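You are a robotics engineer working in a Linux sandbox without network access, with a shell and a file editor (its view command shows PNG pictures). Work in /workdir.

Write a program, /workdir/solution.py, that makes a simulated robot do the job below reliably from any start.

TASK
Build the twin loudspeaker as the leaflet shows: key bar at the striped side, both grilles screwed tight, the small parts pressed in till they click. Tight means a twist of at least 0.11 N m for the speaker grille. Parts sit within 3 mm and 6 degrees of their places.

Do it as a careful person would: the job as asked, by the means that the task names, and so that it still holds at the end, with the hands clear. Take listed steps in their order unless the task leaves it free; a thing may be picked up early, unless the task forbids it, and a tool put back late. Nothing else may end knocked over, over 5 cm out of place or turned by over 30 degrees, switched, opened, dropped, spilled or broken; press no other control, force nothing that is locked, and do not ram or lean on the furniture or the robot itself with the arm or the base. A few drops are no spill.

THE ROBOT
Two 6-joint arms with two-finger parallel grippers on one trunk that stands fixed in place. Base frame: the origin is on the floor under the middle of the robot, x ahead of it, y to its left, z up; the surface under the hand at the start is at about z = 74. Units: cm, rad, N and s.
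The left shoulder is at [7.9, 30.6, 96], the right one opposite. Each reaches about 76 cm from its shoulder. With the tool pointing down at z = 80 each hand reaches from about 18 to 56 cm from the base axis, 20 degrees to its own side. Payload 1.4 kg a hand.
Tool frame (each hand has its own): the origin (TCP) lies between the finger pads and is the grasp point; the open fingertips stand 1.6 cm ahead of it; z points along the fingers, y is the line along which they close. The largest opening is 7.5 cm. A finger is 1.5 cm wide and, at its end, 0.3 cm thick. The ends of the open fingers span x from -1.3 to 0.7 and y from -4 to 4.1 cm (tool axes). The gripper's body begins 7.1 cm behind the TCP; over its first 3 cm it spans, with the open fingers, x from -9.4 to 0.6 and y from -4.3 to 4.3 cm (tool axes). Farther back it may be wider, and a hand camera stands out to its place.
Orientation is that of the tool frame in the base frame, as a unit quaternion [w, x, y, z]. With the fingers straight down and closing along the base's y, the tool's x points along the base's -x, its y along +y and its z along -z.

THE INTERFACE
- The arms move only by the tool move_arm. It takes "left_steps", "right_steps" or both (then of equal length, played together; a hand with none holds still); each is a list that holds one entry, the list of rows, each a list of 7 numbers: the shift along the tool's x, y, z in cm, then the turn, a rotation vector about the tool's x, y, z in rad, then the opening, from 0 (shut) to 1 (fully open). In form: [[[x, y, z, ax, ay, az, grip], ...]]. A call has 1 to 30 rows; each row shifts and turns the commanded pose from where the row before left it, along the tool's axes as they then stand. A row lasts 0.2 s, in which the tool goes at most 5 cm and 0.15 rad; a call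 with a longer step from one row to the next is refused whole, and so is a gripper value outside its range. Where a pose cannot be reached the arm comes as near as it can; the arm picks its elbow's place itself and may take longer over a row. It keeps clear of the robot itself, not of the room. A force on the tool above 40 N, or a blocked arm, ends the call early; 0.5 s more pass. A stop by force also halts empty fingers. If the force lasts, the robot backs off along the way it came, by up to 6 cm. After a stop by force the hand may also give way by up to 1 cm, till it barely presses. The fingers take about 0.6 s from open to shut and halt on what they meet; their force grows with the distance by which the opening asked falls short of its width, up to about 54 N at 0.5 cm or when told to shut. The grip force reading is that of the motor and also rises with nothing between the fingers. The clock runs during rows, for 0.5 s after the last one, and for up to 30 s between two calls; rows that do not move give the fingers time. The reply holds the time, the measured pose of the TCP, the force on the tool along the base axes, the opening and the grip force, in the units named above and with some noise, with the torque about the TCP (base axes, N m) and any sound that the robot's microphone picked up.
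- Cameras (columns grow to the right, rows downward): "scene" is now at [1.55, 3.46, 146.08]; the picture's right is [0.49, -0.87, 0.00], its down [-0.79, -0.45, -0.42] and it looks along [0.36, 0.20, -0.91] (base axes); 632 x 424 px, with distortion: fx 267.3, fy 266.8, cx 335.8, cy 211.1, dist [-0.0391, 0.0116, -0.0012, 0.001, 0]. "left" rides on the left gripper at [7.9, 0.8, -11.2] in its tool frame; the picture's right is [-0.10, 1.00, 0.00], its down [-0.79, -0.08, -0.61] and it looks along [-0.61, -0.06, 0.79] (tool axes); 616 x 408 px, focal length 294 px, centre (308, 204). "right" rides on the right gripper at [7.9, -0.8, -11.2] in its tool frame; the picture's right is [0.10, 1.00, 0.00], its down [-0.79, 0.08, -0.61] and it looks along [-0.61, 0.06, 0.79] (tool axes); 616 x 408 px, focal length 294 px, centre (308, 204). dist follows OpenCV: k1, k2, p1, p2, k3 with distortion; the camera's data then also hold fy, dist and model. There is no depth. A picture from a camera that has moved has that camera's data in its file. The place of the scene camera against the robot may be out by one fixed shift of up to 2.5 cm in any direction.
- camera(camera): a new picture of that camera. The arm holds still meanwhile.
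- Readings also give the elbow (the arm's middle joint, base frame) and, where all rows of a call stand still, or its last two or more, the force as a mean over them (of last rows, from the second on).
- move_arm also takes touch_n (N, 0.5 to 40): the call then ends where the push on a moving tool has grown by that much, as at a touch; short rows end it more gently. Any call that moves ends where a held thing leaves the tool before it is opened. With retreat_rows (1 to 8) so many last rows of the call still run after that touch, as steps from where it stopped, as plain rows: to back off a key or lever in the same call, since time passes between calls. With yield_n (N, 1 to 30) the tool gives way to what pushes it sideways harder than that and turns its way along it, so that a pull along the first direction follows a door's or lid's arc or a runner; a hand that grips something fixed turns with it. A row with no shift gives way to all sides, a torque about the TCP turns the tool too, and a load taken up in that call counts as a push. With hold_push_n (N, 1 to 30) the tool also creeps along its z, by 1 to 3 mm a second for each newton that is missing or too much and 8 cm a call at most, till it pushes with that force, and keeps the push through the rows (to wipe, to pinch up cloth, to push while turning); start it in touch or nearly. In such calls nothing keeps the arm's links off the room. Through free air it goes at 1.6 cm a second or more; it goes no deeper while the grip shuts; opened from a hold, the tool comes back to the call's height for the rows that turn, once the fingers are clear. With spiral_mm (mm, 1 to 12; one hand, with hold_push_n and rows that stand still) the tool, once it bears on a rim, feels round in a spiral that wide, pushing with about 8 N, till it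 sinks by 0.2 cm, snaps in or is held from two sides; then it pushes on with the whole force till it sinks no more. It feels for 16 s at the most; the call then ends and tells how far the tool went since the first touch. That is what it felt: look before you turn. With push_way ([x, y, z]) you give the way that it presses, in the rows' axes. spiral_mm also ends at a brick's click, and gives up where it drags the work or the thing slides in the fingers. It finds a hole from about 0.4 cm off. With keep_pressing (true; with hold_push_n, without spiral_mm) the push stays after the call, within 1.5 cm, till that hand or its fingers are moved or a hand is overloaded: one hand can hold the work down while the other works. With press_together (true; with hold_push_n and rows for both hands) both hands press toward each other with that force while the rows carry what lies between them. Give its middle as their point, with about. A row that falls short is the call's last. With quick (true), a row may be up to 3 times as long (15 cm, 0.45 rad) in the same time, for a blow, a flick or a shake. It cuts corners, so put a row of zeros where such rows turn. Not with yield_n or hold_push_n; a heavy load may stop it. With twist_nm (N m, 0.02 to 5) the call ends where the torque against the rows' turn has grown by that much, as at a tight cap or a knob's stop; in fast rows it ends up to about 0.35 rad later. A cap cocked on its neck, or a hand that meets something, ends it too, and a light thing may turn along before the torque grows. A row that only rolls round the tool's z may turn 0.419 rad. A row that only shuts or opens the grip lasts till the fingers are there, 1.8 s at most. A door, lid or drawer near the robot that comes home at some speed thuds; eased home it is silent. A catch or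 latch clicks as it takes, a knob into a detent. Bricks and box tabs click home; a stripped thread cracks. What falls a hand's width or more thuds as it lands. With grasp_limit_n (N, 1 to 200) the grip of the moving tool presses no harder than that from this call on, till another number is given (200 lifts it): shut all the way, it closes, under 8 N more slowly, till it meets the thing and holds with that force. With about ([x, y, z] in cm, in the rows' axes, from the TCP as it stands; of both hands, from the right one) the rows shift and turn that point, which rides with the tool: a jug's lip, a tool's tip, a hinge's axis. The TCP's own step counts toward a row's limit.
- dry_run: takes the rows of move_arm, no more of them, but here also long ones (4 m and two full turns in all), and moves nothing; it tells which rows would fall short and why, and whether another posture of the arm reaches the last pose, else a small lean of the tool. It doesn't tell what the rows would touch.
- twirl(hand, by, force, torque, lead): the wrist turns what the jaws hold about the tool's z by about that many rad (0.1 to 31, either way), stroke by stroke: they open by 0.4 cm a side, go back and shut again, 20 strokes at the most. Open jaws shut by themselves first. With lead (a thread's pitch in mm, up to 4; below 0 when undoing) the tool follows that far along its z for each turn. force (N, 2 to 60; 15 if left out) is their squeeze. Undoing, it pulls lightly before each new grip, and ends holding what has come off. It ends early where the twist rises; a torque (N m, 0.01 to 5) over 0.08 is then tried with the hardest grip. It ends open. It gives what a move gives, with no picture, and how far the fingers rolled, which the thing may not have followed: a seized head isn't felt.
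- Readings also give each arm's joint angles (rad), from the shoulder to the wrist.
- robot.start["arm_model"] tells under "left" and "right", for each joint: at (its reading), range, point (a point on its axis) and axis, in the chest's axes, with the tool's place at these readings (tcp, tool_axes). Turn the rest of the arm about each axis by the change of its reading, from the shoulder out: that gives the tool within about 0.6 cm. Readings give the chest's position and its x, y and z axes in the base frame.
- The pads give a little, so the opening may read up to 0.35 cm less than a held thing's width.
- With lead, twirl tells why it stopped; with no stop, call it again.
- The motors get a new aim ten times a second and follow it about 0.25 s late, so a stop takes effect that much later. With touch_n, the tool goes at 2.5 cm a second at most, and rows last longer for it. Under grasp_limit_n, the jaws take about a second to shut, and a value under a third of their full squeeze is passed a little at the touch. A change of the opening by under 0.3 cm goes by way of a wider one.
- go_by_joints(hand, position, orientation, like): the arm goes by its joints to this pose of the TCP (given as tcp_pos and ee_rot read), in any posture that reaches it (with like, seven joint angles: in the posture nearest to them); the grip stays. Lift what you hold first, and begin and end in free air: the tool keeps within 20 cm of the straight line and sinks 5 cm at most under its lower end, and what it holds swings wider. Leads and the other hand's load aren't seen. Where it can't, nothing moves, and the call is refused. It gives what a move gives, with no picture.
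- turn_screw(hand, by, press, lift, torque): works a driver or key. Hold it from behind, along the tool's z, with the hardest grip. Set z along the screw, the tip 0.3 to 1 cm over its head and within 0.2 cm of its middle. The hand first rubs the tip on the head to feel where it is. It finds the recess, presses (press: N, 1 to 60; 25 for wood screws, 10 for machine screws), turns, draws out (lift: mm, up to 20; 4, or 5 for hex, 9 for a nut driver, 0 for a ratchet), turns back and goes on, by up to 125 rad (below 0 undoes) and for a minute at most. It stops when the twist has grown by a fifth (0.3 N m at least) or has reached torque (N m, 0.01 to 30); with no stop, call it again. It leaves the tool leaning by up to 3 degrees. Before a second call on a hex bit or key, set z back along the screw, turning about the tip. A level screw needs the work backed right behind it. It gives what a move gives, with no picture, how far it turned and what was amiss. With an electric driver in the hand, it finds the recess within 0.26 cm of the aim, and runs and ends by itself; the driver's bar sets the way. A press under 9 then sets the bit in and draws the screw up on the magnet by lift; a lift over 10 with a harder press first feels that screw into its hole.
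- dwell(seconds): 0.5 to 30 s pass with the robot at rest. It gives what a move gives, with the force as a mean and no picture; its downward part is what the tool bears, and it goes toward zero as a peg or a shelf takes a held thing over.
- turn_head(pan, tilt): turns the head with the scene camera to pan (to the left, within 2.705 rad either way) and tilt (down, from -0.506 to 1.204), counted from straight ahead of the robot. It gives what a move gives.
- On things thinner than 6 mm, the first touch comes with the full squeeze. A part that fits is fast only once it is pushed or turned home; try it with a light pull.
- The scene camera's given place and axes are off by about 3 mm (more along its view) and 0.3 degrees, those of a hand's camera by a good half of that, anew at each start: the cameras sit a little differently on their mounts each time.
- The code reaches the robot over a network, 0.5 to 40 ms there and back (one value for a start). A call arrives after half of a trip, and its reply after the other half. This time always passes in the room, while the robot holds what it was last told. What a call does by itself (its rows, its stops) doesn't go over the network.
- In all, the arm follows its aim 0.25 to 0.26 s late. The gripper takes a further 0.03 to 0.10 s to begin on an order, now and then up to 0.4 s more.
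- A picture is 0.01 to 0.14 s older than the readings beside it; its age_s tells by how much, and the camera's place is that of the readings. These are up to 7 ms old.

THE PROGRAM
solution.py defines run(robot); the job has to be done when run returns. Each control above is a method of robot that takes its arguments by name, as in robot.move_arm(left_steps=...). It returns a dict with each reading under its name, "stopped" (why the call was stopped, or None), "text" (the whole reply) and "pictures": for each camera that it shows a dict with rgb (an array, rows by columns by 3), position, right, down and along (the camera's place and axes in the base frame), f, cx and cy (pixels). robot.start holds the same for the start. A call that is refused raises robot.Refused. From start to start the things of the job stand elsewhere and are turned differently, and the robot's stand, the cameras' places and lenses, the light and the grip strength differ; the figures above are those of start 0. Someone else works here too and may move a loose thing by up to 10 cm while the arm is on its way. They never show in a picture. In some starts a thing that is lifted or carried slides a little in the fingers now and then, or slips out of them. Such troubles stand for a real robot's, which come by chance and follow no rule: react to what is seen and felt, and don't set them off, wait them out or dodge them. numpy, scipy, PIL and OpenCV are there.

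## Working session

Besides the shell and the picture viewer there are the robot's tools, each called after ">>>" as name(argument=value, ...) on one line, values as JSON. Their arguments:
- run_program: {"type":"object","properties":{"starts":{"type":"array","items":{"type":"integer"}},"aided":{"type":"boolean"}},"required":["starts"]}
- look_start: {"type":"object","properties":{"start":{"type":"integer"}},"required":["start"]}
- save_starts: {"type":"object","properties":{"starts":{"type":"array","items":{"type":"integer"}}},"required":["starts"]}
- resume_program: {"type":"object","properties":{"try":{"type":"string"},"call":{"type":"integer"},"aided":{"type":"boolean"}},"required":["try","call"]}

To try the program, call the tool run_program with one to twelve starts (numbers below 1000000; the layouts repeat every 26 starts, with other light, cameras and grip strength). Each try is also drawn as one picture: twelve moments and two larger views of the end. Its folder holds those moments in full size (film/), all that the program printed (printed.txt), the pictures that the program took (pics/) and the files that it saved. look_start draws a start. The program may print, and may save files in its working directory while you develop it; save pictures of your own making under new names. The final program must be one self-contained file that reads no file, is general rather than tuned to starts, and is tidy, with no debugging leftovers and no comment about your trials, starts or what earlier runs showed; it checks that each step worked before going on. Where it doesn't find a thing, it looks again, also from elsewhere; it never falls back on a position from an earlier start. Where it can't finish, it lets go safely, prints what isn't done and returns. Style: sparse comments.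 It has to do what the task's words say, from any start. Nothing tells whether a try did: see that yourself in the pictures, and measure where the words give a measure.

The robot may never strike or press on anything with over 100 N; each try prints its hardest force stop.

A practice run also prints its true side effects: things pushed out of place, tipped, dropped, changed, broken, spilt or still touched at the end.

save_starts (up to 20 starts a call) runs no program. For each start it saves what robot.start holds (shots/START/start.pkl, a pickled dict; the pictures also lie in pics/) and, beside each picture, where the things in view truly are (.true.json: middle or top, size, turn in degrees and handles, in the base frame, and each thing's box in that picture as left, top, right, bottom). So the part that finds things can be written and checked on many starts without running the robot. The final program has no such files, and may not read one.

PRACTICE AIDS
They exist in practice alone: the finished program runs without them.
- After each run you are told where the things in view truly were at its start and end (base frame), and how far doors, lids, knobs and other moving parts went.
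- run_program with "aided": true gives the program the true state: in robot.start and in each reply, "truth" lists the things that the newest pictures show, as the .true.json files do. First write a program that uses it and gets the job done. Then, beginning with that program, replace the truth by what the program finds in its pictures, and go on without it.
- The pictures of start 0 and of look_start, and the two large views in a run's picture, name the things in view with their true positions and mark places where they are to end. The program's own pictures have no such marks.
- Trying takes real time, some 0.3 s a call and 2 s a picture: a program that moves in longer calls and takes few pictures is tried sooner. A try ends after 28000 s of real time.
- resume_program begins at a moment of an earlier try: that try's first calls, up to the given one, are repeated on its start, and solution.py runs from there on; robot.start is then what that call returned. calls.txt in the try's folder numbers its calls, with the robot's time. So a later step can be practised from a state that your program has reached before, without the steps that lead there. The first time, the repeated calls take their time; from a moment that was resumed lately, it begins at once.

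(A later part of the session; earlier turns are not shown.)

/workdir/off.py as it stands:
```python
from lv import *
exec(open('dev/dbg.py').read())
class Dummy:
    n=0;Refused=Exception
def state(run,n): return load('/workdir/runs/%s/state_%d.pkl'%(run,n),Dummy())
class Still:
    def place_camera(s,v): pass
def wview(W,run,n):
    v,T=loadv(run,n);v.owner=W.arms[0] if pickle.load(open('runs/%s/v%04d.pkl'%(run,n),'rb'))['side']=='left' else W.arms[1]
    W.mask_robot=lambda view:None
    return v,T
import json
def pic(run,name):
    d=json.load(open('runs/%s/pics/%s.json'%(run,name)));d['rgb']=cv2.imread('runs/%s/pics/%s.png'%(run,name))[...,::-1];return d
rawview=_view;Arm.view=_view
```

```bash
cd /workdir && cat src/i_sight.py src/j_motion.py; sed -n 260,270p src/k_plan.py
```

```text
# ---------------------------------------------------------------- looking

LARGE = ("case", "rack", "baffle", "leaflet")
SMALL = [name for name in KINDS if name not in LARGE]
TRUNK = Shape().box(0, 0, 16.8, 43.5, 60, 85.9).drum(6, 30, 6, 85, 100).drum(6, -30, 6, 85, 100)


def blobs(mask, least):
    n, labels, stats, _ = cv2.connectedComponentsWithStats(mask.astype(np.uint8))
    return [labels == i for i in 1 + np.argsort(-stats[1:, 4]) if stats[i, 4] >= least]


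def hull_of(mask):
    return cv2.convexHull(cv2.findNonZero(mask.astype(np.uint8)))[:, 0]


class Sight:
    """Keeps the list of things up to date from pictures."""

    def __init__(self, robot):
        self.robot, self.belief = robot, Belief()
        self.arms = [Arm(robot, side, self.belief) for side in SIDES]
        self.head = Head(robot, self.belief)
        self.things, self.table = self.belief.things, None

    def named(self, name):
        return [t for t in self.things if t.name == name]

    def add(self, name, pose, spread):
        return Thing(self.belief, name, pose, spread)

    def forget(self, thing):
        self.things.remove(thing)
        self.belief.release(thing.at)

    def inland(self, P):
        """How far points lie inside the table's edge."""
        way = unit(np.roll(self.table, -1, 0) - self.table)
        off = np.asarray(P)[..., None, :2] - self.table
        return (way[:, 0] * off[..., 1] - way[:, 1] * off[..., 0]).min(-1)

    def covers(self, view, centre, radius, but=None, among=None):
        """The things that may hide what stands at centre."""
        ray, out = centre - view.cam.p, [(TRUNK, Pose(), 0.3)] * int(view.cam.p[0] < 17)
        for t in self.things if among is None else among:
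            pose = t.pose
            d = pose(t.kind.centre) - view.cam.p
            along = np.clip(d @ ray / (ray @ ray), 0, 1)
            if t is not but and norm(d - along * ray) < t.kind.radius + radius:
                near = but is not None and (t is but.parent or t.parent is but or t.parent is but.parent is not None)
                out.append((t.shape, pose, (-0.012 if t.kind.size > 10 else 0.03) if near else 0.12))
        return out

    def observe(self, view, thing, least=0.45):
        fit = thing.sight(view, self.covers(view, thing.centre, thing.kind.radius, thing), least)
        if fit.good:
            thing.accept(view, fit)
        return fit

    def mask_robot(self, view):
        mask = np.zeros((view.h, view.w), np.uint8)
        if view.owner is self.head:
            fill(mask, view.project(np.array([(x, y, 85.9) for x in (2, 16.9) for y in (-43.6, 43.6)])))
        for arm in self.arms:
            if arm is not view.owner:
                joints, _, tool = chain(arm.side, arm.q + arm.bent(arm.q))
                bones = [joints[0], joints[2], joints[3], joints[4], tool([-3, 0, -7]), tool([5, 0, -10]), tool.p]
                for a, b in zip(bones, bones[1:]):
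                    Q = view.cam.inv(np.array([p + 6 * d for p in (a, b) for d in np.r_[np.eye(3), -np.eye(3)]]))
                    if Q[:, 2].min() > 3:
                        fill(mask, view.lens(Q))
        view.blind = view.blind | (mask > 0)

    def on_table(self, view, margin=0.0):
        uv = np.dstack(np.meshgrid(np.arange(0, view.w, 4) + 1.5, np.arange(0, view.h, 4) + 1.5))
        P = view.at_height(uv, TABLE)
        inside = self.inland(P) if self.table is not None else 1 - np.abs((P[..., :2] - [47, 0]) / [17, 35]).max(-1)
        inside[TRUNK.hides(P.reshape(-1, 3), view.cam.p, 0.2).reshape(inside.shape)] = -1
        return (cv2.resize(inside.astype(np.float32), None, fx=4, fy=4)[:view.h, :view.w] > margin) & ~view.blind

    def colours(self, view):
        if view.colours is None:
            self.mask_robot(view)
            view.colours = Colours(view, self.on_table(view))
        return view.colours

    def find_table(self, view):
        bare = cv2.morphologyEx((self.colours(view).fore < 0.3).astype(np.uint8), cv2.MORPH_OPEN, np.ones((5, 5)))
        top = blobs(bare, 5000)
        if not top:
            raise Trouble("the table isn't in sight")
        P = view.at_height(hull_of(top[0]), TABLE)[:, :2].astype(np.float32)
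        self.table = cv2.convexHull(cv2.boxPoints(cv2.minAreaRect(P)))[:, 0].astype(float)

    def find_leaflet(self, view):
        colours = self.colours(view)
        paper = blobs(cv2.morphologyEx((colours.fits("white") * (colours.D[..., 0] > 0.2) * ~view.blind > 0.2).astype(np.uint8),
                                       cv2.MORPH_CLOSE, np.ones((3, 3))), 1500)
        for blob in paper:
            P = view.at_height(hull_of(blob), TABLE)[:, :2]
            foot = P[np.argsort(P[:, 0])][0]
            legs = [(b - a) * np.sign(b[1] - a[1]) for a, b in zip(P, np.roll(P, 1, 0)) if max(a[0], b[0]) < foot[0] + 20]
            if self.inland(foot) > 0 and legs:
                way = unit(max(legs, key=lambda d: d[1]))
                base = flat(0, 0, np.arctan2(-way[0], way[1]))
                Q = P @ base.R[:2, :2]
                front = Q[Q[:, 0] < Q[:, 0].min() + 2]
                pose = base @ Pose([Q[:, 0].min(), (front[:, 1].min() + front[:, 1].max()) / 2, 0])
                return self.note_down(view, "leaflet", pose, 0.7)

    def note_down(self, view, name, pose, spread):
        """A new thing, tied to the camera that saw it."""
        thing = self.add(name, pose, 3.0)
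        if pose.tilt < 0.01:
            thing.local = flat(*pose.p[:2], pose.yaw, pose.p[2] if pose.p[2] > TABLE + 0.35 else TABLE)
        across = np.linalg.svd([pose.p - view.cam.p])[2][1:]
        self.belief.know(across @ thing.expected(view)[0][:3], across @ (pose.p - thing.local.p), [spread, spread])
        view.owner.place_camera(view)
        return thing

    def find_large(self, view):
        colours, area = self.colours(view), self.on_table(view)
        for name, paint in (("case", "teal"), ("rack", "navy"), ("baffle", "slate")):
            hidden = view.blind | self.taken(view, [t for t in self.things if t.name in LARGE and t.name != "leaflet"], 0)
            mask = (colours.fits(paint) > 0.3) & area & ~hidden & ~self.taken(view, self.named("leaflet") * (name != "case"), 0)
            found = [identify(view, colours, blob, hidden, [name], topple=False) for blob in blobs(mask, 400)[:2]]
            best = max(filter(None, found), key=lambda g: g.value, default=None)
            if best and best.share > 0.3 and not self.named(name):
                self.note_down(view, name, best.pose, 0.25).stir(0, 0.02)

    def taken(self, view, things, margin):
        mask = np.zeros((view.h, view.w), bool)
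        for t in things:
            mask |= silhouette(view, t.kind, t.pose)
        return grown(mask, margin) if margin else mask

    def find_small(self, view, known, within, topple=True):
        """Guesses for whatever shows on the table besides the known things."""
        colours = self.colours(view)
        hidden = ~self.on_table(view, 1.9) | self.taken(view, known, 2)
        odd = (colours.fore > 0.5) & ~hidden
        todo, out = blobs(odd, 3), []
        while todo:
            blob = todo.pop(0)
            v, u = np.nonzero(blob)
            spot = view.at_height([u.mean(), v.mean()], TABLE + 1)
            scale = view.f[0] / view.cam.inv(spot)[2]
            if norm(spot - view.cam.p) > within:
                continue
            if topple and len(u) < scale ** 2:
                blob = odd & ~hidden & grown(blob, int(1.3 * scale))
                todo = [b for b in todo if not (b & blob).any()]
            if not (0.12 if topple else 0.3) < blob.sum() / scale ** 2 < 120:
                continue
            guess = identify(view, colours, blob, hidden, SMALL, self.covers(view, spot, 3, among=known), topple)
            if guess and guess.plain(0.15) and guess.seen > 0.25:
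                out.append(guess)
                hidden = hidden | grown(silhouette(view, KINDS[guess.name], guess.pose), 2)
                todo += [b for b in blobs(blob & ~hidden, 3) if b.sum() < blob.sum()]
        return out


# ---------------------------------------------------------------- getting about

PARK = np.array([-1.5, -0.2, 1.6, 1.4, PI / 2, 0])
CELLS = np.array([(x, y, TABLE + 0.8) for x in np.arange(18, 86, 3.0) for y in np.arange(-90, 91, 3.0)])


def stance(azimuth, pitch):
    """The tool's axes with the fingers leaning by pitch toward azimuth."""
    return rz(azimuth) @ ry(-pitch) @ DOWN


def bearing(arm, point):
    d = point - shoulder(arm.side)
    return np.arctan2(d[1], d[0]), norm(d[:2])


class Motion(Sight):
    def __init__(self, robot):
        super().__init__(robot)
        self.dice, self.wary = np.random.default_rng(0), False
        self.unparked, self.unseen, self.failed_grips = set(self.arms), np.ones(len(CELLS)), []

    def obstacles(self, *skip):
        return [(t.shape, t.pose.inv, t.centre, t.kind.radius, t.pose(t.kind.hull)[:, 2].max())
                for t in self.things if t not in skip and not isinstance(t.parent, Arm)]

    @staticmethod
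    def clearance(P, room, obstacles, far=3.0, table=True):
        out = min(far, (P[:, 2] - room).min() - TABLE if table else far)
        if (P[:, 0] - room).min() < 17.6 + far:
            out = min(out, (TRUNK.distance(P) - room).min() - 0.8)
        low = P[:, 2] - room
        for shape, inverse, centre, radius, top in obstacles:
            k = np.flatnonzero(low < top + out)
            k = k[norm(P[k] - centre) - room[k] < radius + out]
            if len(k):
                out = min(out, (shape.distance(inverse(P[k])) - room[k]).min())
        return out

    def carried_points(self, arm):
        return arm.points(max(arm.width, arm.grip * OPEN), None if arm.held is None else arm.held.local(arm.held.kind.skin))

    @staticmethod
    def raised(arm, q, height):
        pose = arm.model(q)[0]
        inward = unit((shoulder(arm.side) - pose.p) * [1, 1, 0])
        for back in (0, 0.3, 0.7, 1.2):
            higher = arm.joints(pose.shifted(height * (UP + back * inward)), 0.0)
            if higher is not None:
                return higher
        return q - [0, height / 50, 0, 0, 0, 0]

    def route(self, arm, goal):
        """Readings that lead straight up, across in free air, and straight down to goal."""
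        pts, room = self.carried_points(arm)
        obstacles, want = self.obstacles(), 2.2 + 1.5 * arm.doubt()

        def free(qs):
            return self.clearance(np.concatenate([arm.model(q)[0](pts[::2]) for q in qs]), np.tile(room[::2], len(qs)),
                                  obstacles, want + 1)

        def ladder(q, extra):
            steps = [q]
            while len(steps) < 10 and (free(steps[-1:]) < want + 0.3 or extra > 0):
                extra -= 1.5 * (free(steps[-1:]) >= want + 0.3)
                steps.append(self.raised(arm, q, 1.5 * len(steps)))
            return steps

        best = -np.inf, None
        for extra, fold in ((0, 0), (1.5, 0), (3, 0), (6, 0), (3, 0.5), (6, 0.5), (9, 0), (6, 1)):
            up, down = ladder(arm.q, extra), ladder(goal, extra)
            across = [up[-1], down[-1]]
            if fold:
                tucked = [q + fold * np.r_[0, PARK[1:4] - q[1:4], 0, 0] for q in across]
                across[1:1] = tucked
            gap = min(free(np.linspace(a, b, 2 + int(norm(b - a) / 0.06))) for a, b in zip(across, across[1:]))
            if gap > best[0]:
                best = gap, up[1:] + across[1:-1] + down[::-1]
            if gap > want:
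                break
        return best[1]

    def rise(self, arm, height=2.5):
        arm.lead([self.raised(arm, arm.q, h) for h in np.linspace(0, height, 4)[1:]], speed=0.4)

    def travel(self, arm, goal, exact=False, speed=0.8):
        q = arm.joints(goal, 0.0) if isinstance(goal, Pose) else goal
        if q is None:
            raise Trouble("out of reach")
        for other in self.arms:
            if other is not arm and other in self.unparked and goal is not PARK:
                self.park(other)
        self.unparked.add(arm)
        for _ in range(2):
            if arm.adrift or norm(arm.aim - arm.q) > 0.05:
                self.rise(arm, 3)
                arm.resync(arm.q)
            if arm.lead(self.route(arm, q), speed=speed):
                return arm.resync(arm.aim) if exact else None
            arm.adrift = True
        raise Trouble("the %s arm was stopped on its way" % arm.side)

    def park(self, arm):
        if arm in self.unparked:
            self.travel(arm, PARK)
            self.unparked.discard(arm)

    def viewpoint(self, arm, point, azimuth, pitch, distance, row=130):
        R, mount = stance(azimuth, pitch), arm.mount
        return Pose(point - distance * unit(R @ mount.R @ [0, (row - 204) / 294, 1]) - R @ mount.p, R)

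    def can_look(self, arm, pose, obstacles):
        pts, room = self.carried_points(arm)
        need = 1.5 + 2 * arm.doubt()
        return arm.joints(pose, 0.08) is not None and self.clearance(pose(pts), room, obstacles, need + 1) > need

    def hiding(self, eye, point, but=None):
        """The share of a spot that things hide from eye, or more than all of it behind the robot's trunk."""
        rim = point + circle(0, 0, 0.8, 0, 6)
        behind = [t.shape.hides(t.pose.inv(rim), t.pose.inv(eye), 0.15) for t in self.things
                  if t is not but and 1 < norm(t.centre - point) < 18 + t.kind.radius]
        return np.any(behind + [np.zeros(6)], 0).mean() + 2 * TRUNK.hides(rim, eye, 0.4).any()

    def look_at(self, point, distance=24, avoid=(), thing=None, slant=0.15):
        """A hand camera's view of point, from another side than those in avoid, or None."""
        obstacles, options = self.obstacles(), []
        for arm in self.arms:
            azimuth, reach = bearing(arm, point)
            for turn in (0, 0.4, -0.4, 0.9, -0.9, 1.5, -1.5):
                for pitch in (0.15, -0.15, 0.4, 0.65):
                    for far in (1, 1.25, 1.55):
                        pose = self.viewpoint(arm, point, azimuth + turn, pitch, distance * far)
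                        eye = pose(arm.mount.p)
                        same = sum(np.exp(-(norm(unit(eye - point) - unit(e - point)) / 0.35) ** 2) for e in avoid)
                        cost = 0.2 * abs(turn) + abs(pitch - slant) + 2 * (far - 1) + 2 * same + reach / 40
                        options.append((cost + 0.5 * (arm not in self.unparked), arm, pose, eye))
        best = np.inf, None, None
        for cost, arm, pose, eye in sorted(options, key=lambda o: o[0]):
            if cost < best[0] and self.can_look(arm, pose, obstacles):
                stretch = max(BEND + 0.7 - arm.joints(pose)[2], 0)
                best = min(best, (cost + 3 * self.hiding(eye, point, thing) + 2 * stretch, arm, pose), key=lambda o: o[0])
        if best[1] is not None:
            self.travel(best[1], best[2])
            return best[1].view()

    def orient(self, view, thing):
        """Observe a nearly symmetric thing, and weigh up which way round it stands."""
        others, pose = self.covers(view, thing.centre, thing.kind.radius, thing), thing.local
        fits = []
        for turn in (0, PI):
            thing.local = pose @ Pose(R=rz(turn))
            fits.append(thing.sight(view, others))
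        flip = int(fits[1].match > fits[0].match)
        best, half = fits[flip], Pose(R=rz(PI))
        thing.local = pose @ half if flip and best.good else pose
        if best.good:
            other = track(view, thing.shape, best.pose @ half, prior_info([0.05] * 3 + [0.005] * 3), others, (2, 1.5, 1.5))
            lead = (best.match - other.match) * best.count + (1 - 2 * flip) * thing.lead
            thing.accept(view, best)
            thing.local = thing.local @ half if lead < 0 else thing.local
            thing.lead, thing.sure = abs(lead), abs(lead) > 50
        return best.good

    def calibrate(self, arm, looks):
        """Learn the arm's errors by looking at the large things from many postures."""
        good = 0
        for _ in range(looks + 6):
            targets = [t for t in self.things if t.name in ("case", "baffle", "rack")]
            obstacles, best = self.obstacles(), (-np.inf, None)
            for _ in range(150):
                thing = targets[self.dice.integers(len(targets))]
                first = arm.doubt() > 0.8
                point = thing.centre + [*self.dice.uniform(-3, 3, 2) * (not first), 1]
                turn, pitch = self.dice.uniform([-1.6, -0.25], [1.6, 0.7]) * (0.5 if first else 1)
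                pose = self.viewpoint(arm, point, bearing(arm, point)[0] + turn, pitch, self.dice.uniform(20, 32) + 10 * first, 115)
                q = arm.joints(pose, 0.1)
                if q is not None and self.can_look(arm, pose, obstacles):
                    S = self.belief.spread(self.belief.rows((arm.at, arm.model(q)[1])) * np.c_[[1, 1, 1, 15, 15, 15]])
                    gain = (1 if first else np.trace(S)) * (0.4 if thing.name == "rack" else 1 if thing.sure else 2) \
                        / norm(pose(arm.mount.p) - point)
                    best = max(best, (gain * self.dice.uniform(0.7, 1), pose), key=lambda o: o[0])
            if best[1] is None:
                break
            self.travel(arm, best[1])
            good += self.see_large(arm.view())
            if good >= looks:
                return True
        return False

    @staticmethod
    def in_sight(view, P, things, margin):
        seen = view.clear(view.project(P), margin) & ~TRUNK.hides(P, view.cam.p, 0.5)
        for t in things:
            if t.name in LARGE:
                seen &= ~t.shape.hides(t.pose.inv(P), t.pose.inv(view.cam.p), 0.5)
        return seen

    def share_seen(self, view, thing):
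        pose = thing.pose
        P = pose(thing.kind.skin)
        if view.cam.inv(P)[:, 2].min() < 2:
            return 0.0
        seen = view.clear(view.project(P), 2)
        for shape, at, grow in self.covers(view, thing.centre, thing.kind.radius, thing):
            seen &= ~shape.hides(at.inv(P), at.inv(view.cam.p), -0.03)
        return seen.mean()

    def see_large(self, view):
        """Observe the case, baffle and rack as far as they show. Tells whether one was found."""
        found = False
        shown = [(self.share_seen(view, t), t) for t in self.things if t.name in ("case", "baffle", "rack")]
        for share, thing in sorted(shown, key=lambda s: -s[0] / norm(s[1].centre - view.cam.p)):
            if share > 0.4 and norm(thing.centre - view.cam.p) < 55:
                if thing.kind.period > PI and not thing.sure:
                    found |= self.orient(view, thing)
                else:
                    good = self.observe(view, thing).good or share > 0.6 and self.follow(view, thing)
                    thing.astray = not good and (thing.astray or share > 0.8)
                    found |= good
        return found

    def follow(self, view, thing):
        """Observe a large thing that may have been pushed a little, with what is built into it."""
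        root, kept = lineage(thing)[0], self.belief.P.copy()
        root.stir(1.2, 0.06)
        if self.observe(view, thing, 0.55).good:
            return True
        self.belief.P = kept
        return False

    def scan(self, view, within=36):
        """Bring the list up to date with all that a close view shows."""
        self.see_large(view)
        near = np.flatnonzero((norm(CELLS - view.cam.p) < within) & (view.cam.inv(CELLS)[:, 2] > 5))
        self.unseen[near[self.in_sight(view, CELLS[near], self.things, 12)]] *= 0.2
        known, doubtful = [], []
        for t in list(self.things):
            plain = t.name in SMALL and t.parent is None and norm(t.centre - view.cam.p) < within \
                and self.share_seen(view, t) > 0.85
            (doubtful if plain and not (t.sure and self.confirm(view, t)) else known).append(t)
        for guess in self.find_small(view, known, within + 4):
            twins = [t for t in self.things if t.name in SMALL and t.parent is None and norm(t.centre - guess.centre) < 1.3
                     or t in doubtful and t.name == guess.name and norm(t.centre - guess.centre) < 3]
            if not any(t not in doubtful for t in twins):
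                self.rethink(view, known, twins, [guess] + guess.rivals)
        for t in doubtful:
            if t in self.things:
                self.rethink(view, known, [t], [])

    def rethink(self, view, known, twins, guesses):
        """Put in place of doubtful things what best explains this view and the last ones of their spot."""
        guesses = guesses + [g for t in twins for g in t.guesses]
        for t in twins:
            self.forget(t)
        if not guesses:
            return
        look = view, view.blind | self.taken(view, known, 2), self.covers(view, guesses[0].centre, 3, among=known)
        looks = [look for t in twins for look in t.looks][-2:] + [look]
        trials = weigh(looks, guesses)
        trial, best = trials[0], trials[0][-1]
        rivals = [t for t in trials if not t[-1].like(best)]
        margin = evidence(trial) - max([0] + [evidence(t) for t in rivals])
        match = sum(g.support for g in trial) / max(sum(g.fit.count for g in trial), 1)
        say("  rethink", best.name, best.centre[:2], "%.0f" % np.degrees(best.pose.tilt), len(looks), "m%.2f margin %.0f of %.0f" % (match, margin, evidence(trial)), ["%.2f/%.2f" % (g.match, g.share) for g in trial], [(t[-1].name, round(np.degrees(t[-1].pose.tilt))) for t in rivals[:1]])
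        if match > 0.4 and best.match > 0.3 and any(g.plain(0.15) for g in trial):
            thing = self.note_down(view, best.name, best.pose, 0.15)
            if len(looks) == 1:
                sure = best.seen > 0.8 and match > 0.6 and best.plain(0.3) and best.pose.tilt < 0.01 and margin > 10 and not self.wary
            else:
                sure = match > 0.47 and any(g.plain(0.3) and g.seen > 0.6 for g in trial) and (margin > 10 or len(looks) > 2)
            thing.sure = sure and self.observe(view, thing, 0.35).good
            if not thing.sure:
                thing.looks, thing.guesses = looks, [max(t, key=lambda g: g.match) for t in [trial] + rivals[:5]]

    def confirm(self, view, thing):
        """Observe a thing, if its edges are plain, or faint and its colours are there."""
        fit = thing.sight(view, self.covers(view, thing.centre, thing.kind.radius, thing), 0.42 if thing.pose.tilt < 0.01 else 0.33)
        if fit.good and not (thing.sure and fit.match > 0.54):
            self.colours(view)
            guess = Patch.around(view, view.blind, thing.name, fit.pose).judge(thing.name, fit.pose)
            guess.match = fit.match
            fit.good = guess.plain(0.15)
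        if fit.good:
            thing.accept(view, fit)
        return fit.good

    def survey(self, pan=0.0):
        for arm in self.arms:
            self.park(arm)
        self.robot.turn_head(pan=pan, tilt=1.0)
        view = self.head.view()
        if self.table is None:
            self.find_table(view)
        if not self.named("leaflet"):
            self.find_leaflet(view)
        self.find_large(view)
        for guess in self.find_small(view, list(self.things), 150, topple=False):
            if guess.match > 0.3 and min(bearing(arm, guess.pose.p)[1] for arm in self.arms) < 80:
                self.note_down(view, guess.name, guess.pose, 0.3)
        return view

    def inspect(self, distance=26):
        """Have a close look at each thing that isn't known for sure."""
        eyes = []
        for _ in range(60):
            todo = [t for t in self.things if t.name in SMALL and not t.sure]
            if not todo:
                return
            side = -1 if self.arms[1] in self.unparked else 1
            thing = max(todo, key=lambda t: side * t.centre[1])
            spot = thing.centre
            before = [eye for at, eye in eyes if norm(at - spot) < 2]
            near = [t.centre for t in todo if norm(t.centre - spot) < 12 and not before and not thing.looks and distance > 20]
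            view = len(before) < 4 and self.look_at(np.mean(near + [spot], 0), 19 if thing.looks else distance,
                                                    before + [look[0].cam.p for look in thing.looks], thing, 0.15 + 0.4 * (len(thing.looks) == 1))
            if view:
                eyes.append((spot, view.cam.p))
                self.scan(view)
            else:
                self.forget(thing)
        return any(self.hand_gap(g.arm, high @ g.tool, g.width + 1, obstacles) > 0.2 for g in grips if g.cost < 1.3)

    def bench_spots(self, case):
        """Poses for the case in good reach of the arms, with what stands in their way, the best first."""
        out, pose = [], case.local
        others = [t for t in self.things if t is not case and t.parent is None]
        skins = [t.pose(t.kind.skin if t.name in LARGE else t.kind.centre[None]) for t in others]
        marks = np.array([(*p, 0) for p in COLLARS + POSTS])
        corners = np.array([(x, y, 0) for x in (-11.3, 11.3) for y in (-5.8, 5.8)])
        bases = np.array([shoulder(side)[:2] for side in SIDES])
        P = np.concatenate(skins)
```

```bash
cd /workdir && cat dev/t4.py; cat dev/t2.py; cat dev/dbg.py; cat sub.py; cat an.sh; cat lg.sh; cat ins.sh; cat src/a_geom.py
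```

```text
MODE='C'
def run(robot):
    robot=Spy(robot);W=load('/workdir/runs/037_start120/state_1217.pkl',robot);arm=W.arms[1]
    np.set_printoptions(precision=3)
    A=[a for a in pickle.load(open('/workdir/runs/037_start120/aims.pkl','rb')) if a[0]==1238][-1]
    arm.note(robot.start);arm.aim=A[3];arm.bias=A[5];arm.grip=0;robot.n=1238;tip=[0,0,TIP]
    def tell(tag):
        r=robot.camera(camera='right');print(tag,[(t['name'][:3],t['centre']) for t in r['truth'] if 'red' in t['name'] or 'white' in t['name']],len(r['truth']),'tip',arm.tool(tip),arm.force,arm.width)
    tell('start')
    if MODE=='B':
        for f in (6,12,18): arm.bear(f,tip);tell('bore %d'%f)
        arm.bear(3,tip)
    if MODE=='C': arm.bear(0,tip);arm.glide(.15*UP,tip)
    if MODE=='D': arm.bear(0,tip);arm.set_grip(0,4,grasp_limit_n=3)
    tell('eased');arm.set_grip(2.4,3);tell('open')
    arm.glide(1.5*UP,tip);tell('up');arm.set_grip(0,4);arm.glide(-1.0*UP,tip);tell('down')
    for f in (3,7,13,20):
        arm.bear(f,tip);tell('press %d'%f)
    arm.bear(0,tip);tell('eased');arm.glide(1.5*UP,tip);arm.set_grip(3,3);W.rise(arm,5);tell('end')
class Cap(Exception): pass
def run(robot):
    robot=Spy(robot);W=Job(robot)
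    _f=globals()['flush']
    def capped():
        _f()
        if time.time()-T0>2900 and not getattr(W,'capped',0): W.capped=1;raise Cap()
    globals()['flush']=capped
    try:
        W.get_ready();print(W.things)
        print({k:len(W.named(k))-K.count for k,K in KINDS.items() if len(W.named(k))!=K.count},[(t,round(np.degrees(t.pose.tilt))) for t in W.things if t.pose.tilt>.1]);save(W,'inspected')
        W.attempt(W.bring_case);save(W,'case')
        for seat in W.plan:
            try: W.attempt(W.fit,seat);save(W,seat.name)
            except Trouble:
                traceback.print_exc();save(W,'failed '+seat.name)
                if seat.name in('amplifier','baffle'): raise
                W.recover(None)
        W.finish();save(W,'end')
    except Exception: traceback.print_exc();save(W,'failed')
    flush()

import pickle,time,traceback,os
np.set_printoptions(precision=2,suppress=True,linewidth=190)
say=print
NAME={'push rivet':'rivet','speaker grille':'grille','speaker driver':'driver','bass tube':'tube','radio module':'radio','amplifier board':'amplifier','tweeter':'tweeter','red button':'red','yellow button':'yellow','white button':'white','damping pad':'pad','battery pack':'battery','speaker case':'case','baffle plate':'baffle','volume knob':'knob'}
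class Spy:
    def __init__(s,robot,n=0): s.r=robot;s.n=n;s.start=robot.start;s.Refused=robot.Refused;s.log=[];s.truth=robot.start.get('truth',[]);s.W=None
    def __getattr__(s,k):
        f=getattr(s.r,k)
        def g(**kw):
            flush();s.n+=1;r=f(**kw)
            if 'truth' in r: s.truth=r['truth']
            if k!='camera':
                lines=[l for l in r['text'].split('\n') if l.strip() and not l.startswith(('clock','left_','right_','chest','head pan','truth','stops so far')) and 'joints allow' not in l]
                if lines: print('  #%d'%s.n,k,' | '.join(lines)[:400])
                s.log.append((s.n,k,{a:b for a,b in kw.items() if 'steps' not in a},{a:b for a,b in r.items() if a not in('pictures','text','truth')}))
            return r
        return g
    def __getstate__(s): return {'n':s.n}
    def __setstate__(s,d): s.__dict__.update(d)
VIEWS=[];AIMS=[]
_view=Arm.view
def _v(self,pic=None):
    flush();v=_view(self,pic);VIEWS.append((self.robot.n,v,self.belief));return v
Arm.view=_v
_play=Arm.play
def _p(self,path,*a,**k):
    flush();ok=_play(self,path,*a,**k);AIMS.append((self.robot.n,self.side,ok,self.aim.copy(),self.q.copy(),self.bias.copy(),self.force.copy(),np.array(self.reply[self.side+'_ft_torque'])));return ok
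Arm.play=_p
_rs=Arm.resync
def _r(self,q):
    a=self.q.copy();_rs(self,q);AIMS.append((self.robot.n,self.side,2,self.aim.copy(),self.q.copy(),self.bias.copy(),self.force.copy(),np.array(self.reply[self.side+'_ft_torque'])))
Arm.resync=_r
def flush():
    while VIEWS:
        n,v,B=VIEWS.pop();k=1.5
        pickle.dump(dict(cam=(v.cam.p,v.cam.R),blind=np.packbits(v.blind),rgb=cv2.imencode('.png',v.rgb)[1],f=v.f,c=v.c,dist=v.dist,side=getattr(v.owner,'side','head'),
            things=[(t.name,t.pose.p,t.pose.R,t.sure,t.fitted,isinstance(t.parent,Arm)) for t in B.things]),open('v%04d.pkl'%n,'wb'))
        im=cv2.resize((255*(v.rgb/255.)**.75).astype(np.uint8),None,fx=k,fy=k,interpolation=cv2.INTER_CUBIC)
        for t in B.things:
            if t.name=='leaflet' or norm(t.centre-v.cam.p)>42: continue
            for u in v.outline(t.shape,t.pose,[(o.shape,o.pose,-.012) for o in B.things if o is not t and o.name in('case','baffle') and norm(o.centre-t.centre)<25])[1][::2]:
                cv2.circle(im,tuple(np.rint(((u+.5)*k-.5)*8).astype(int)),5,(255,0,255) if t.sure else (255,140,0),-1,cv2.LINE_AA,3)
        im=im[:450][::-1,::-1].copy();cv2.putText(im,str(n),(5,20),0,.7,(255,255,0),2)
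        cv2.imwrite('o%04d.jpg'%n,im[...,::-1],[1,88])
def compare(W,truth,names=None):
    out=[]
    for t in truth:
        n=NAME.get(t['name'],t['name']);c=[u for u in W.things if u.name==n]
        if names and n not in names: continue
        if not c: out.append(n+' none');continue
        def mid(u): H=u.kind.hull;return u.pose((H.min(0)+H.max(0))/2)
        u=min(c,key=lambda u:norm(mid(u)-t['centre']));per=u.kind.period
        out.append('%s %s%s'%(n[:4],np.round((mid(u)-t['centre'])*10).astype(int),' %.0f'%np.degrees(wrap(u.pose.yaw-np.radians(t['yaw']),per)) if per else ''))
    return '; '.join(out)
import io
class Pk(pickle.Pickler):
    def persistent_id(s,o):
        if isinstance(o,Spy): return ('robot',)
        if isinstance(o,Kind): return ('kind',[k for k in KINDS if KINDS[k] is o][0])
        if isinstance(o,Shape): return ('seated',[k for k in SEATED if SEATED[k] is o][0]) if any(o is s for s in SEATED.values()) else ('shape',[k for k in KINDS if KINDS[k].shape is o][0])
        if isinstance(o,type) and o.__name__ in globals() and globals()[o.__name__] is o and o.__module__ not in('scipy.spatial.transform._rotation',): return ('class',o.__name__)
        if isinstance(o,dict) and 'pictures' in o: return ('reply',{k:v for k,v in o.items() if k not in('pictures','truth')})
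def load(path,robot):
    class Up(pickle.Unpickler):
        def persistent_load(s,p):
            return robot if p[0]=='robot' else KINDS[p[1]] if p[0]=='kind' else SEATED[(p+('baffle',))[1]] if p[0]=='seated' else KINDS[p[1]].shape if p[0]=='shape' else globals()[p[1]] if p[0]=='class' else p[1]
    robot.n=int(path.split('_')[-1][:-4]);W=Up(open(path,'rb')).load()
    if int(path.split('runs/')[1][:3])<35:
        for a in W.arms: a.told=[]
    for a in W.arms: a.__dict__.setdefault('adrift',False);a.__dict__.setdefault('hold',None);a.__dict__.setdefault('clicks',0);a.__dict__.setdefault('drag',np.zeros(6))
    W.__dict__.setdefault('failed_grips',[]);W.__dict__.setdefault('wary',True)
    for t in W.things:
        for k,v in dict(lead=0.,home=t.local,turned=0.,twists=[],looks=[],guesses=[]).items(): t.__dict__.setdefault(k,v)
    for t in W.things: t.__dict__.setdefault('clicked',False);t.__dict__.setdefault('astray',False)
    W.__dict__.setdefault('unseen',np.full(len(CELLS),.2));W.arms[0].body,W.arms[0].room=body_points('left');W.arms[1].body,W.arms[1].room=body_points('right')
    return W
def save(W,tag):
    flush();r=W.robot
    for t in W.things: t.looks,t.guesses=[],[]
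    pickle.dump(AIMS,open('aims.pkl','wb'));Pk(open('state_%d.pkl'%r.n,'wb')).dump(W);print('== state',tag,'after call',r.n,'real %.0f s, cpu %.0f'%(time.time()-T0,time.process_time()))
T0=time.time()
def sub(path, a, b, n=1):
    import glob
    path=glob.glob('/workdir/src/'+path+'*')[0] if '/' not in path else path
    s=open(path).read()
    assert s.count(a)>=1, (path, a)
    assert n==0 or s.count(a)==n, (path, a, s.count(a))
    open(path,'w').write(s.replace(a,b))
#!/bin/bash
# anomalies of runs
for r in "$@"; do echo "=== $r"; W=${W:-150} ./lg.sh $r | grep -v 'heard: snap' | grep 'Trying\|Looking\|blocked\|SLID\|#\|searches\|failed\|Trouble\|Error\|bearings\|^{\|state end\|locate' | cut -c1-${W:-150}; done
#!/bin/bash
# lg.sh run [from to]: compact log
grep -v '^  File\|^    [a-z~^]\|^Traceback\|^<run_path>\|^     *[~^]' runs/$1/printed.txt | sed 's/match //g; s/ of / /g; s/array//g; s/  */ /g; s/999999999*//g; s/\[ /[/g' | awk '/^search/{n++; if(n>3) next} !/^search/{if(n>3) print "   (+" n-3 " searches)"; n=0} {print}' | cut -c1-${W:-170} | sed -n "${2:-1},${3:-9999}p"
#!/bin/bash
# ins.sh kind runs : insertion summaries
k=$1; shift
for r in "$@"; do echo "== $r"; W=300 ./lg.sh $r | awk -v k="fit $k" 'index($0,"fit ")==1{p=(index($0,k)==1)} /^shift|^== state/{p=0} p' | grep '^fit\|aligned\|lowered\|urged\|^ down \[\|bore\|snap\|pressed\|blocked' | sed 's/\] \[[^]]*\]/]/; s/ to [0-9.-]* / /; s/\] [0-9]*$/]/; s/#[0-9]* move_arm heard: //; s/ aligned /\nA/; s/ lowered /L/; s/ urged /U/; s/ pressed /P/; s/ blocked /X/; s/ bore /B/; s/ down /D/; s/^fit/\nfit/' | tr '\n' '~' | sed 's/~~/\n/g; s/~/ /g' | cut -c1-${W:-230}; echo; done
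import numpy as np
import cv2
from scipy import ndimage
from scipy.optimize import least_squares, linear_sum_assignment
from scipy.spatial.transform import Rotation

PI = np.pi
SIDES = {"left": -1, "right": 1}
DOWN = np.diag([-1.0, 1.0, -1.0])
UP = np.array([0.0, 0.0, 1.0])
TABLE = 74.0


# ---------------------------------------------------------------- geometry

def rx(a):
    c, s = np.cos(a), np.sin(a)
    return np.array([[1, 0, 0], [0, c, -s], [0, s, c]])


def ry(a):
    c, s = np.cos(a), np.sin(a)
    return np.array([[c, 0, s], [0, 1, 0], [-s, 0, c]])


def rz(a):
    c, s = np.cos(a), np.sin(a)
    return np.array([[c, -s, 0], [s, c, 0], [0, 0, 1]])


def rotm(v):
    return cv2.Rodrigues(np.asarray(v, float))[0]


def rotv(R):
    return Rotation.from_matrix(R).as_rotvec()


def wrap(a, period=2 * PI):
    return (a + period / 2) % period - period / 2


def norm(v, axis=-1):
    return np.linalg.norm(v, axis=axis)


def unit(v):
    v = np.asarray(v, float)
    return v / np.maximum(norm(v), 1e-9)[..., None]


def skew(v):
    return np.array([[0, -v[2], v[1]], [v[2], 0, -v[0]], [-v[1], v[0], 0]])


class Pose:
    def __init__(self, p=(0, 0, 0), R=None):
        self.p = np.array(p, float)
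        self.R = np.eye(3) if R is None else np.array(R, float)

    def __matmul__(self, o):
        return Pose(self.p + self.R @ o.p, self.R @ o.R)

    def __call__(self, pts):
        return np.asarray(pts, float) @ self.R.T + self.p

    @property
    def inv(self):
        return Pose(-self.R.T @ self.p, self.R.T)

    @property
    def yaw(self):
        return np.arctan2(self.R[1, 0] - self.R[0, 1], self.R[0, 0] + self.R[1, 1])

    @property
    def tilt(self):
        return np.arccos(np.clip(self.R[2, 2], -1, 1))

    def shifted(self, d):
        return Pose(self.p + d, self.R)

    def nudged(self, x):
        """Shift by x[:3] and turn by x[3:] about its own origin, both in the parent's axes."""
        return Pose(self.p + x[:3], rotm(x[3:]) @ self.R)

    def minus(self, o):
        return np.r_[self.p - o.p, rotv(self.R @ o.R.T)]


def flat(x, y, yaw=0.0, z=TABLE):
    return Pose([x, y, z], rz(yaw))


# ---------------------------------------------------------------- kinematics

Q_LO = np.array([-2.583, -1.536, 0.035, -1.536, 0.035, -2.059])
Q_HI = np.array([3.019, 2.059, 3.054, 1.536, 3.107, 2.059])
WRIST_TCP = np.array([4.4, 0.0, 16.63])
UPPER, FORE, BEND = 26.4, np.hypot(6, 24.5), np.arctan2(6, 24.5)


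def shoulder(side):
    return np.array([6.0, -30.0 * SIDES[side], 96.0])


def chain(side, q):
    """Joint points, joint axes and the tool's pose."""
    s = SIDES[side]
    A = rz(s * q[0])
    p1 = shoulder(side)
    p2 = p1 + 2 * A[:, 0]
    p3 = p2 + UPPER * (A @ ry(q[1]))[:, 2]
    p4 = p3 + A @ ry(q[1] + q[2]) @ [-6, 0, 24.5]
    B = A @ ry(q[1] + q[2] + q[3])
    w = p4 + 7.4 * B[:, 2]
    R = B @ rx(s * (q[4] - PI / 2)) @ rz(s * q[5])
    axes = [s * UP, A[:, 1], A[:, 1], A[:, 1], s * B[:, 0], s * R[:, 2]]
    return np.array([p1, p2, p3, p4, w, w]), np.array(axes), Pose(w + R @ WRIST_TCP, R)


def fk(side, q):
    return chain(side, q)[2]


def jacobian(side, q):
    pts, axes, tool = chain(side, q)
    return np.vstack([np.cross(axes, tool.p - pts).T, axes.T])


def ik(side, pose):
    s = SIDES[side]
    w = pose.p - pose.R @ WRIST_TCP - shoulder(side)
    a = np.arctan2(w[1], w[0])
    M = rz(-a) @ pose.R
    pitch = np.arctan2(M[0, 2], M[2, 2]) % (2 * PI)
    r, z = np.hypot(w[0], w[1]) - 2 - 7.4 * np.sin(pitch), w[2] - 7.4 * np.cos(pitch)
    c = (r * r + z * z - UPPER ** 2 - FORE ** 2) / (2 * UPPER * FORE)
    if abs(c) > 1:
        return None
    e = np.arccos(c)
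    q2 = np.arctan2(r, z) - np.arctan2(FORE * np.sin(e), UPPER + FORE * c)
    return np.array([s * a, q2, e + BEND, pitch - q2 - e - BEND,
                     PI / 2 + s * np.arcsin(np.clip(-M[1, 2], -1, 1)), s * np.arctan2(M[1, 0], M[1, 1])])


def cam_mount(side):
    s = SIDES[side]
    along = unit([-0.609, 0.06 * s, 0.791])
    right = np.array([0.0975 * s, 0.995, 0.0])
    right = unit(right - along * (along @ right))
    return Pose([7.895, -0.778 * s, -11.23], np.c_[right, np.cross(along, right), along])
```

```bash
cd /workdir && ls runs | tail -20; ./ins.sh radio runs/037_* | cut -c1-200 | head -80
```

```text
032_start32
032_start41
032_start42
033_start42
033_start54
033_start58
033_start67
034_start67
035_start67
036_start27
036_start30
036_start35
036_start39
037_start105
037_start109
037_start120
037_start127
038_start120
039_start120
040_start120
== runs/037_start105

== runs/037_start109

== runs/037_start120

== runs/037_start127
grep: runs/runs/037_start105/printed.txt: No such file or directory
grep: runs/runs/037_start109/printed.txt: No such file or directory
grep: runs/runs/037_start120/printed.txt: No such file or directory
grep: runs/runs/037_start127/printed.txt: No such file or directory
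```

```bash
cd /workdir && R="037_start105 037_start109 037_start120 037_start127"; ./ins.sh radio $R | cut -c1-220; ./ins.sh red $R | cut -c1-220
```

```text
== 037_start105
 fit radio at 32.7, -7.8 left pitch 10 cost 0.4 short 0.0
A[0.52 0.32 7. ] L[0.14 0.44 3.68] U4 [-0.14 0.64 3.03] U7 [-0.06 0.59 1.83] X[0.33 0.54 2.29]
A[0.41 0.5 8.14] L[0.34 0.63 2.17] U4 [0.15 0.73 1.98] U7 [-0.07 0.83 1.08] X[0.58 0.61 1.95]
A[0.11 0.69 7.59] L[0.59 0.82 1.93] U4 [0.52 0.75 1.84] U7 [0.28 0.92 1.04] X[0.68 0.76 1.87]
A[-0.07 -0.64 7.96] L[-0.21 0.21 1.72] B6 [-0.34 0.46 1.41]  snap B12 [-0.69 0.71 -1.68] P2 [-0.11 2.05 -0.46] P7 [-0.23 2.56 -1.29] P13 [-0.48 2.77 -2.57] 

== 037_start109
 fit radio at 39.9, -33.6 right pitch 10 cost 0.8 short 0.0
A[-0.47 -0.09 8.84] L[-0.61 -0.4 2.03] U4 [-0.22 0.05 1.05]  snap U7 [-0.62 -0.58 -1.86] P2 [-1.09 -1. 0.64] P7 [-1.45 -1.41 -1.06] P13 [-2.11 -1.44 -3.23] 

== 037_start120
 fit radio at 51.4, -40.2 right pitch 10 cost 1.1 short 0.0
A[0.2 -0.44 6.85] L[0.53 0.87 2.44] U4 [0.45 0.69 1.5 ]  snap U7 [0.2 0.07 -1.4 ] P2 [0.93 1.49 -0.01] P7 [1.03 1.44 -1.81] P13 [0.61 1.02 -3.23] 

== 037_start127
 fit radio at 41.9, -10.3 right pitch 10 cost 0.4 short 0.0
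A[0.45 0.2 7.47] L[0.7 0.43 3.38] U4 [0.41 0.69 2.78] U7 [0.24 0.72 1.16] X[0.57 0.62 1.96]
A[0.17 -0.22 7.7 ] L[0.17 -0.35 1.86] B6 [-0.14 -0.11 1.17]  snap B12 [-0.65 0.24 -1.9 ] P2 [0.74 1.34 -0.14] P7 [0.98 1.24 -1.23] P13 [0.57 0.79 -2.37] 

== 037_start105
 fit red at 42.9, 1.0 left pitch 10 cost 0.2 short 0.1
A[0.16 0.28 11.05] L[-0.13 0.15 1.53] B3 [-0.31 0.24 1.23] P2 [-0.48 -0.35 2.37] P7 [-1.19 -0.25 1.24]  snap P13 [-1.28 -0.44 0.09] 

== 037_start109
 fit red at 48.1, 23.9 left pitch 10 cost 0.2 short 0.1
A[0.24 -0.14 10.77] L[0.31 -0.33 1.38] B3 [0.26 -0.19 1.2 ] P2 [2.49 -1. 3.04] P7 [2.34 -0.8 1.66]  snap P13 [1.91 -0.52 0.65] 

== 037_start120
 fit red at 33.8, -6.8 right pitch 10 cost 0.2 short 0.1
A[0.21 0.18 10.54] L[0.19 -0.23 1.78] B3 [0.34 -0.24 1.46]  snap P2 [0.07 -1.19 2.45] P7 [0.12 -1.85 1.53] P13 [-0.28 -2.25 0.22] 

== 037_start127
 fit red at 39.8, -21.8 right pitch 10 cost 0.2 short 0.1
A[-0.23 -0.12 10.26] L[1.35 2.07 7.33] U4 [1.31 2.11 7.33] U7 [1.03 2.28 6.98] X[1.5 2.3 7.91]
A[-0.31 -0.44 10.38] L[0.01 -0.42 1.84] B3 [-0.39 -0.2 1.73]  snap P2 [0.88 1.18 2.61] P7 [0.69 0.74 2. ] P13 [0.5 0.7 1.41] 
```

```bash
cd /workdir && cat p1.py gap.py; grep -n uprights src/*; R="037_start105 037_start109 037_start120 037_start127"; ./ins.sh pad $R | cut -c1-200; ./ins.sh battery $R | cut -c1-200
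```

```text
from sv import *
from col2 import NAME
from truths import truth
import re
class Fake:
    n=0
    def __init__(s,L):
        s.start=L[0][1]
        for _,r in L: r.setdefault('text','')
def world(s):
    L=log(s if s<12 else 0);W=Job(Fake(L));r=[r for tag,r in L if tag=='scene'][2]
    for a in W.arms: a.note(L[2][1])
    v=W.head.view(r['pictures']['scene']);W.find_table(v)
    if s<12:
        W.find_leaflet(v);W.find_large(v)
        for g in W.find_small(v,W.things,200,False): W.note_down(v,g.name,g.pose,.3)
    else:
        for t in truth(s):
            n=NAME.get(t['name']) or {'volume knob':'knob'}.get(t['name'],'rack')
            W.add(n,flat(*t['centre'][:2],np.radians(t['yaw'])),.1)
    return W
def pick(W,t,g): W._t=t;g.arm.held=t;g.arm.hold=g;g.arm._g=g;print('      askew %.0f back %.1f open %.1f cost %.1f'%(np.degrees(norm(rotv(g.askew.R))),norm((g.point-t.kind.grips[0][0])[:2]),g.opening,g.cost)) if g.strain>2.5 else 0
def set_down(W,a,p): W._t.local=p.pose;a.held=None
Job.make_fast=lambda *a:None
def insert(W,a,p,seat):
    t=W._t;t.parent=seat.host;t.local=t.home=seat.host.pose.inv@p.pose;a.held=None
    print('     %.1fs'%(time.time()-T[0])) if time.time()-T[0]>3 else 0;T[0]=time.time()
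Job.pick,Job.set_down,Job.insert=pick,set_down,insert
import lib
Job.fit.__globals__['say']=lambda *a,**k: print(*a) if a[0]!='fit' or float(a[-1].split()[1])>3 else 0
T=[0]
if __name__=='__main__':
  np.set_printoptions(precision=1,suppress=True)
  for s in map(int,sys.argv[1:]):
    W=world(s);print('=====',s,W.named('case'),np.degrees(W.named('case')[0].pose.yaw).round());T[0]=time.time()
    W.plan=W.seats()
    try: W.bring_case()
    except Trouble as e: print('TROUBLE',e);continue
    T[0]=time.time()
    for seat in W.plan:
        if any(not t.fitted for t in W.named(seat.name)) and seat.host:
            try: W.fit(seat)
            except Trouble as e: print('TROUBLE',seat.name,e)
from off import *
import sys
def gaps(run,st,ns):
    W=state(run,st)
    for n in ns:
        d=pickle.load(open('runs/%s/v%04d.pkl'%(run,n),'rb'));arm=W.arms[d['side']=='right'];T=d['things']
        tool=Pose(*d['cam'])@arm.mount.inv;case=[Pose(t[1],t[2]) for t in T if t[0]=='case'][0];held=[t for t in T if t[5]][0]
        w=float(sys.argv[1]);F=finger_points(w);g=KINDS['case'].shape.distance(case.inv(tool(F)));i=g.argmin()
        print(n,'held',case.inv(held[1]),'finger gap %.2f at'%g[i],F[i],case.inv(tool(F[i])),'body %.2f'%(KINDS['case'].shape.distance(case.inv(tool(arm.body)))-arm.room).min())
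gaps('037_start127',310,[218,222,230,237,247,254,262,295])
gaps('037_start127',310,[352,361,374,383,394,402])
src/b_track.py:56:    def uprights(self, x, y, hx, hy, z0, z1):
src/d_parts.py:102:    return Shape(0.2).paint("foam").block(2.5, 1.2, 0.05, 1.95, ANY, 0.05).pen(0.5).uprights(0, 0, 2.5, 1.2, 0.1, 1.9)
== 037_start105
 fit pad at 53.4, 33.9 left pitch 26 cost 1.1 short 0.1
A[-0.07 0.29 11.55] L[-1.66 0.71 5.14] D[-1.69 0.54 4.22] B3 [-1.59 0.47 4.67]
fit pad at 39.0, 21.5 left pitch 33 cost 7.7 short 0.0
A[1.09 0.05 11.98] L[0.36 0.11 0.75] D[0.72 -0.36 -0.23] B3 [0.37 -0.25 -0.64]
fit pad at 49.9, 30.0 left pitch 26 cost 1.2 short 0.1
A[-0.08 -0.39 10.59] L[-0.34 -0.03 5.6 ] U3.5 [-0.55 0.12 5.37] X[-0.17 -0.04 6.14]
A[0.11 -0.22 12.16] L[0.33 -0.15 6.74] U3.5 [-0.43 0.22 5.34] X[-0.04 -0.46 6.07]
A[-1.2 0.12 11.41] L[-1.12 0.32 5.41] D[-0.78 0.2 5.01] B3 [-1.09 0.21 5.27]
fit pad at 40.6, 11.6 left pitch 33 cost 7.6 short 0.0
A[0.63 0.84 11.69] L[0.61 0.26 2.93] D[0.75 0.24 1.07] B3 [0.47 0.6 0.91] 

== 037_start109
 fit pad at 35.3, 57.7 left pitch 10 cost 0.3 short 0.0
A[0.05 0.72 10.75] L[-0.21 -0.05 1.43] D[0.77 -0.64 0.35] B3 [0.6 -0.86 0.27]
fit pad at 60.0, 37.0 left pitch 18 cost 0.9 short 0.0
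A[-0.4 0.18 11.31] L[3.01 -1.22 6.44] U3.5 [2.93 -1.05 6.41] X[3.29 -1.19 6.91]
A[-0.56 0.28 11.02] L[-2.27 1. 5.89] U3.5 [-2.45 1.15 6.09] X[-2.33 1.03 6.68]
A[-0.53 0.98 12.54] L[1.61 1.09 5.55] U3.5 [1.41 1.21 5.47] X[1.59 1.01 5.98]
A[-0.49 -0.53 10.69] L[0.26 -1.35 3.62] D[0.58 -1.5 -0.33] B3 [0.38 -1.13 -0.49] 

== 037_start120
 fit pad at 51.5, 50.6 left pitch 10 cost 0.3 short 0.0
A[-0.26 0.76 10.34] L[-0.07 0.14 2.25] D[0.27 0.3 2.26] B3 [-0.28 0.36 2.19]
fit pad at 65.3, 39.5 left pitch 33 cost 1.6 short 0.0
A[-0.71 -1.19 10.35] L[0.67 -1.75 6.69] U3.5 [-0.67 -0.76 4.65] X[-0.19 0.64 4.98]
A[0.76 -0.36 11.74] L[-0.22 0.8 1.66] D[-0.25 1.07 0.87] B3 [-0.19 0.96 0.84] 

== 037_start127
 fit pad at 55.7, 40.9 left pitch 26 cost 1.0 short 0.1
A[-0.88 1.04 11.22] L[-0.23 0.03 7.56] U3.5 [-1.74 0.11 5.89]
fit pad at 48.0, 5.9 right pitch 26 cost 1.1 short 0.1
A[0.07 0.14 10.09] L[0.62 0.82 8.39] U3.5 [-1.27 -1.17 5.33] X[-1.16 -0.63 5.96]
A[-0.11 0.37 11.74] L[1.73 1.02 9.47] U3.5 [-0.81 -1.71 5.74] X[-1.02 -0.98 6.14]
A[-0.15 0.85 12.1 ] L[0.03 0.99 6.12] U3.5 [-0.17 0.81 5.99] X[-0.51 0.53 6.04]
A[0.45 -0.39 11.23] L[2.22 0.27 10.41] U3.5 [0.13 -1.14 6.08] X[-0.12 -0.8 6.17]
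A[-1.58 -0.7 12.05] L[-1.33 -0.04 6.2 ] U3.5 [-2.01 0.21 5.78] X[-1.62 0.03 6.26]
A[2.32 0.88 12.65] L[1.61 -0.67 7.94] U3.5 [0.04 -1.74 5.91] X[-0.69 -1.05 6.23]
fit pad at 46.2, -46.0 right pitch 26 cost 1.2 short 0.1
A[0.92 0.87 11.83] L[1.71 1.91 9.34] U3.5 [-0.03 0.06 5.5 ] X[0.13 0.34 5.6 ]
A[-0.2 -0.68 11.5 ] L[0.4 0.8 5.35] D[0.23 0.62 4.58] B3 [-0.64 -0.58 3.44]
fit pad at 45.9, 1.8 right pitch 26 cost 1.1 short 0.1
A[-0.54 0.2 11.49] L[0.01 0.2 6.88] U3.5 [-1.82 -0.32 6.3 ] X[-1.37 0.22 6.97]
A[-0.36 -0.21 11.13] L[-1.3 -0.12 6.09] U3.5 [-2.15 -0.07 5.77] X[-1.23 0.85 6.78]
A[-1.69 -0.98 10.37] L[-1.57 -0.46 5.52] U3.5 [-1.59 -0.36 5.55] X[-1.12 0.08 6.67]
A[1.04 -0.11 11.47] L[0.58 0.2 6.83] U3.5 [-0.91 0.12 6.02] X[-0.74 0.52 6.63]
A[-2.42 0.59 11.23] L[-2.64 0.1 6.26] U3.5 [-3.09 0.38 6.08] X[-2.38 0.2 6.81]
A[1.4 0.48 11.12] L[1.92 0.81 6.16] U3.5 [0.63 0.3 5.69] X[-0.39 0.97 5.87]
fit pad at 46.3, -46.0 right pitch 26 cost 1.1 short 0.1
A[0.82 0.37 11.7 ] L[0.16 0.16 4.61] D[0.58 0.49 2.52] B3 [0.77 -0.1 1.93] 

== 037_start105
 fit battery at 59.1, 15.0 left pitch 18 cost 0.9 short 0.0
A[-0.33 -0.33 9.91] L[0.76 0.18 1.44] D[0.74 0.12 0.58] B3 [0.56 0.36 0.58] 

== 037_start109
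 fit battery at 63.1, 23.5 left pitch 26 cost 1.5 short 0.1
A[-0.27 -1.03 9.88] L[-0.13 -0.19 6.29] U3.5 [-0.23 -0.04 6.38] X[-0.27 -0.24 6.78]
A[-0.11 -0.47 10.81] L[0.87 0.45 6.28] U3.5 [0.68 0.94 6.21] X[1.17 0.28 6.71]
A[-0.55 1.32 10.6 ] L[0.86 0.94 6.32] U3.5 [1.19 1.22 6.38] X[1.65 0.94 6.68]
A[0.53 -1.64 11.28] L[0.24 -2.14 2.34] B3 [-0.08 -1.95 2.23] 

== 037_start120
 fit battery at 33.8, 46.4 left pitch 10 cost 0.1 short 0.0
A[-0.06 0.18 9.33] L[0.09 -0.06 1.06] D[0.05 -0.07 0.75] B3 [0.05 -0.07 0.75] 

== 037_start127
 fit battery at 31.9, 15.6 left pitch 10 cost 0.5 short 0.0
A[0.73 0.79 9.98] L[0.61 0.15 1.79] D[0.7 0.12 1.24] B3 [0.54 -0.21 1.42] 
```

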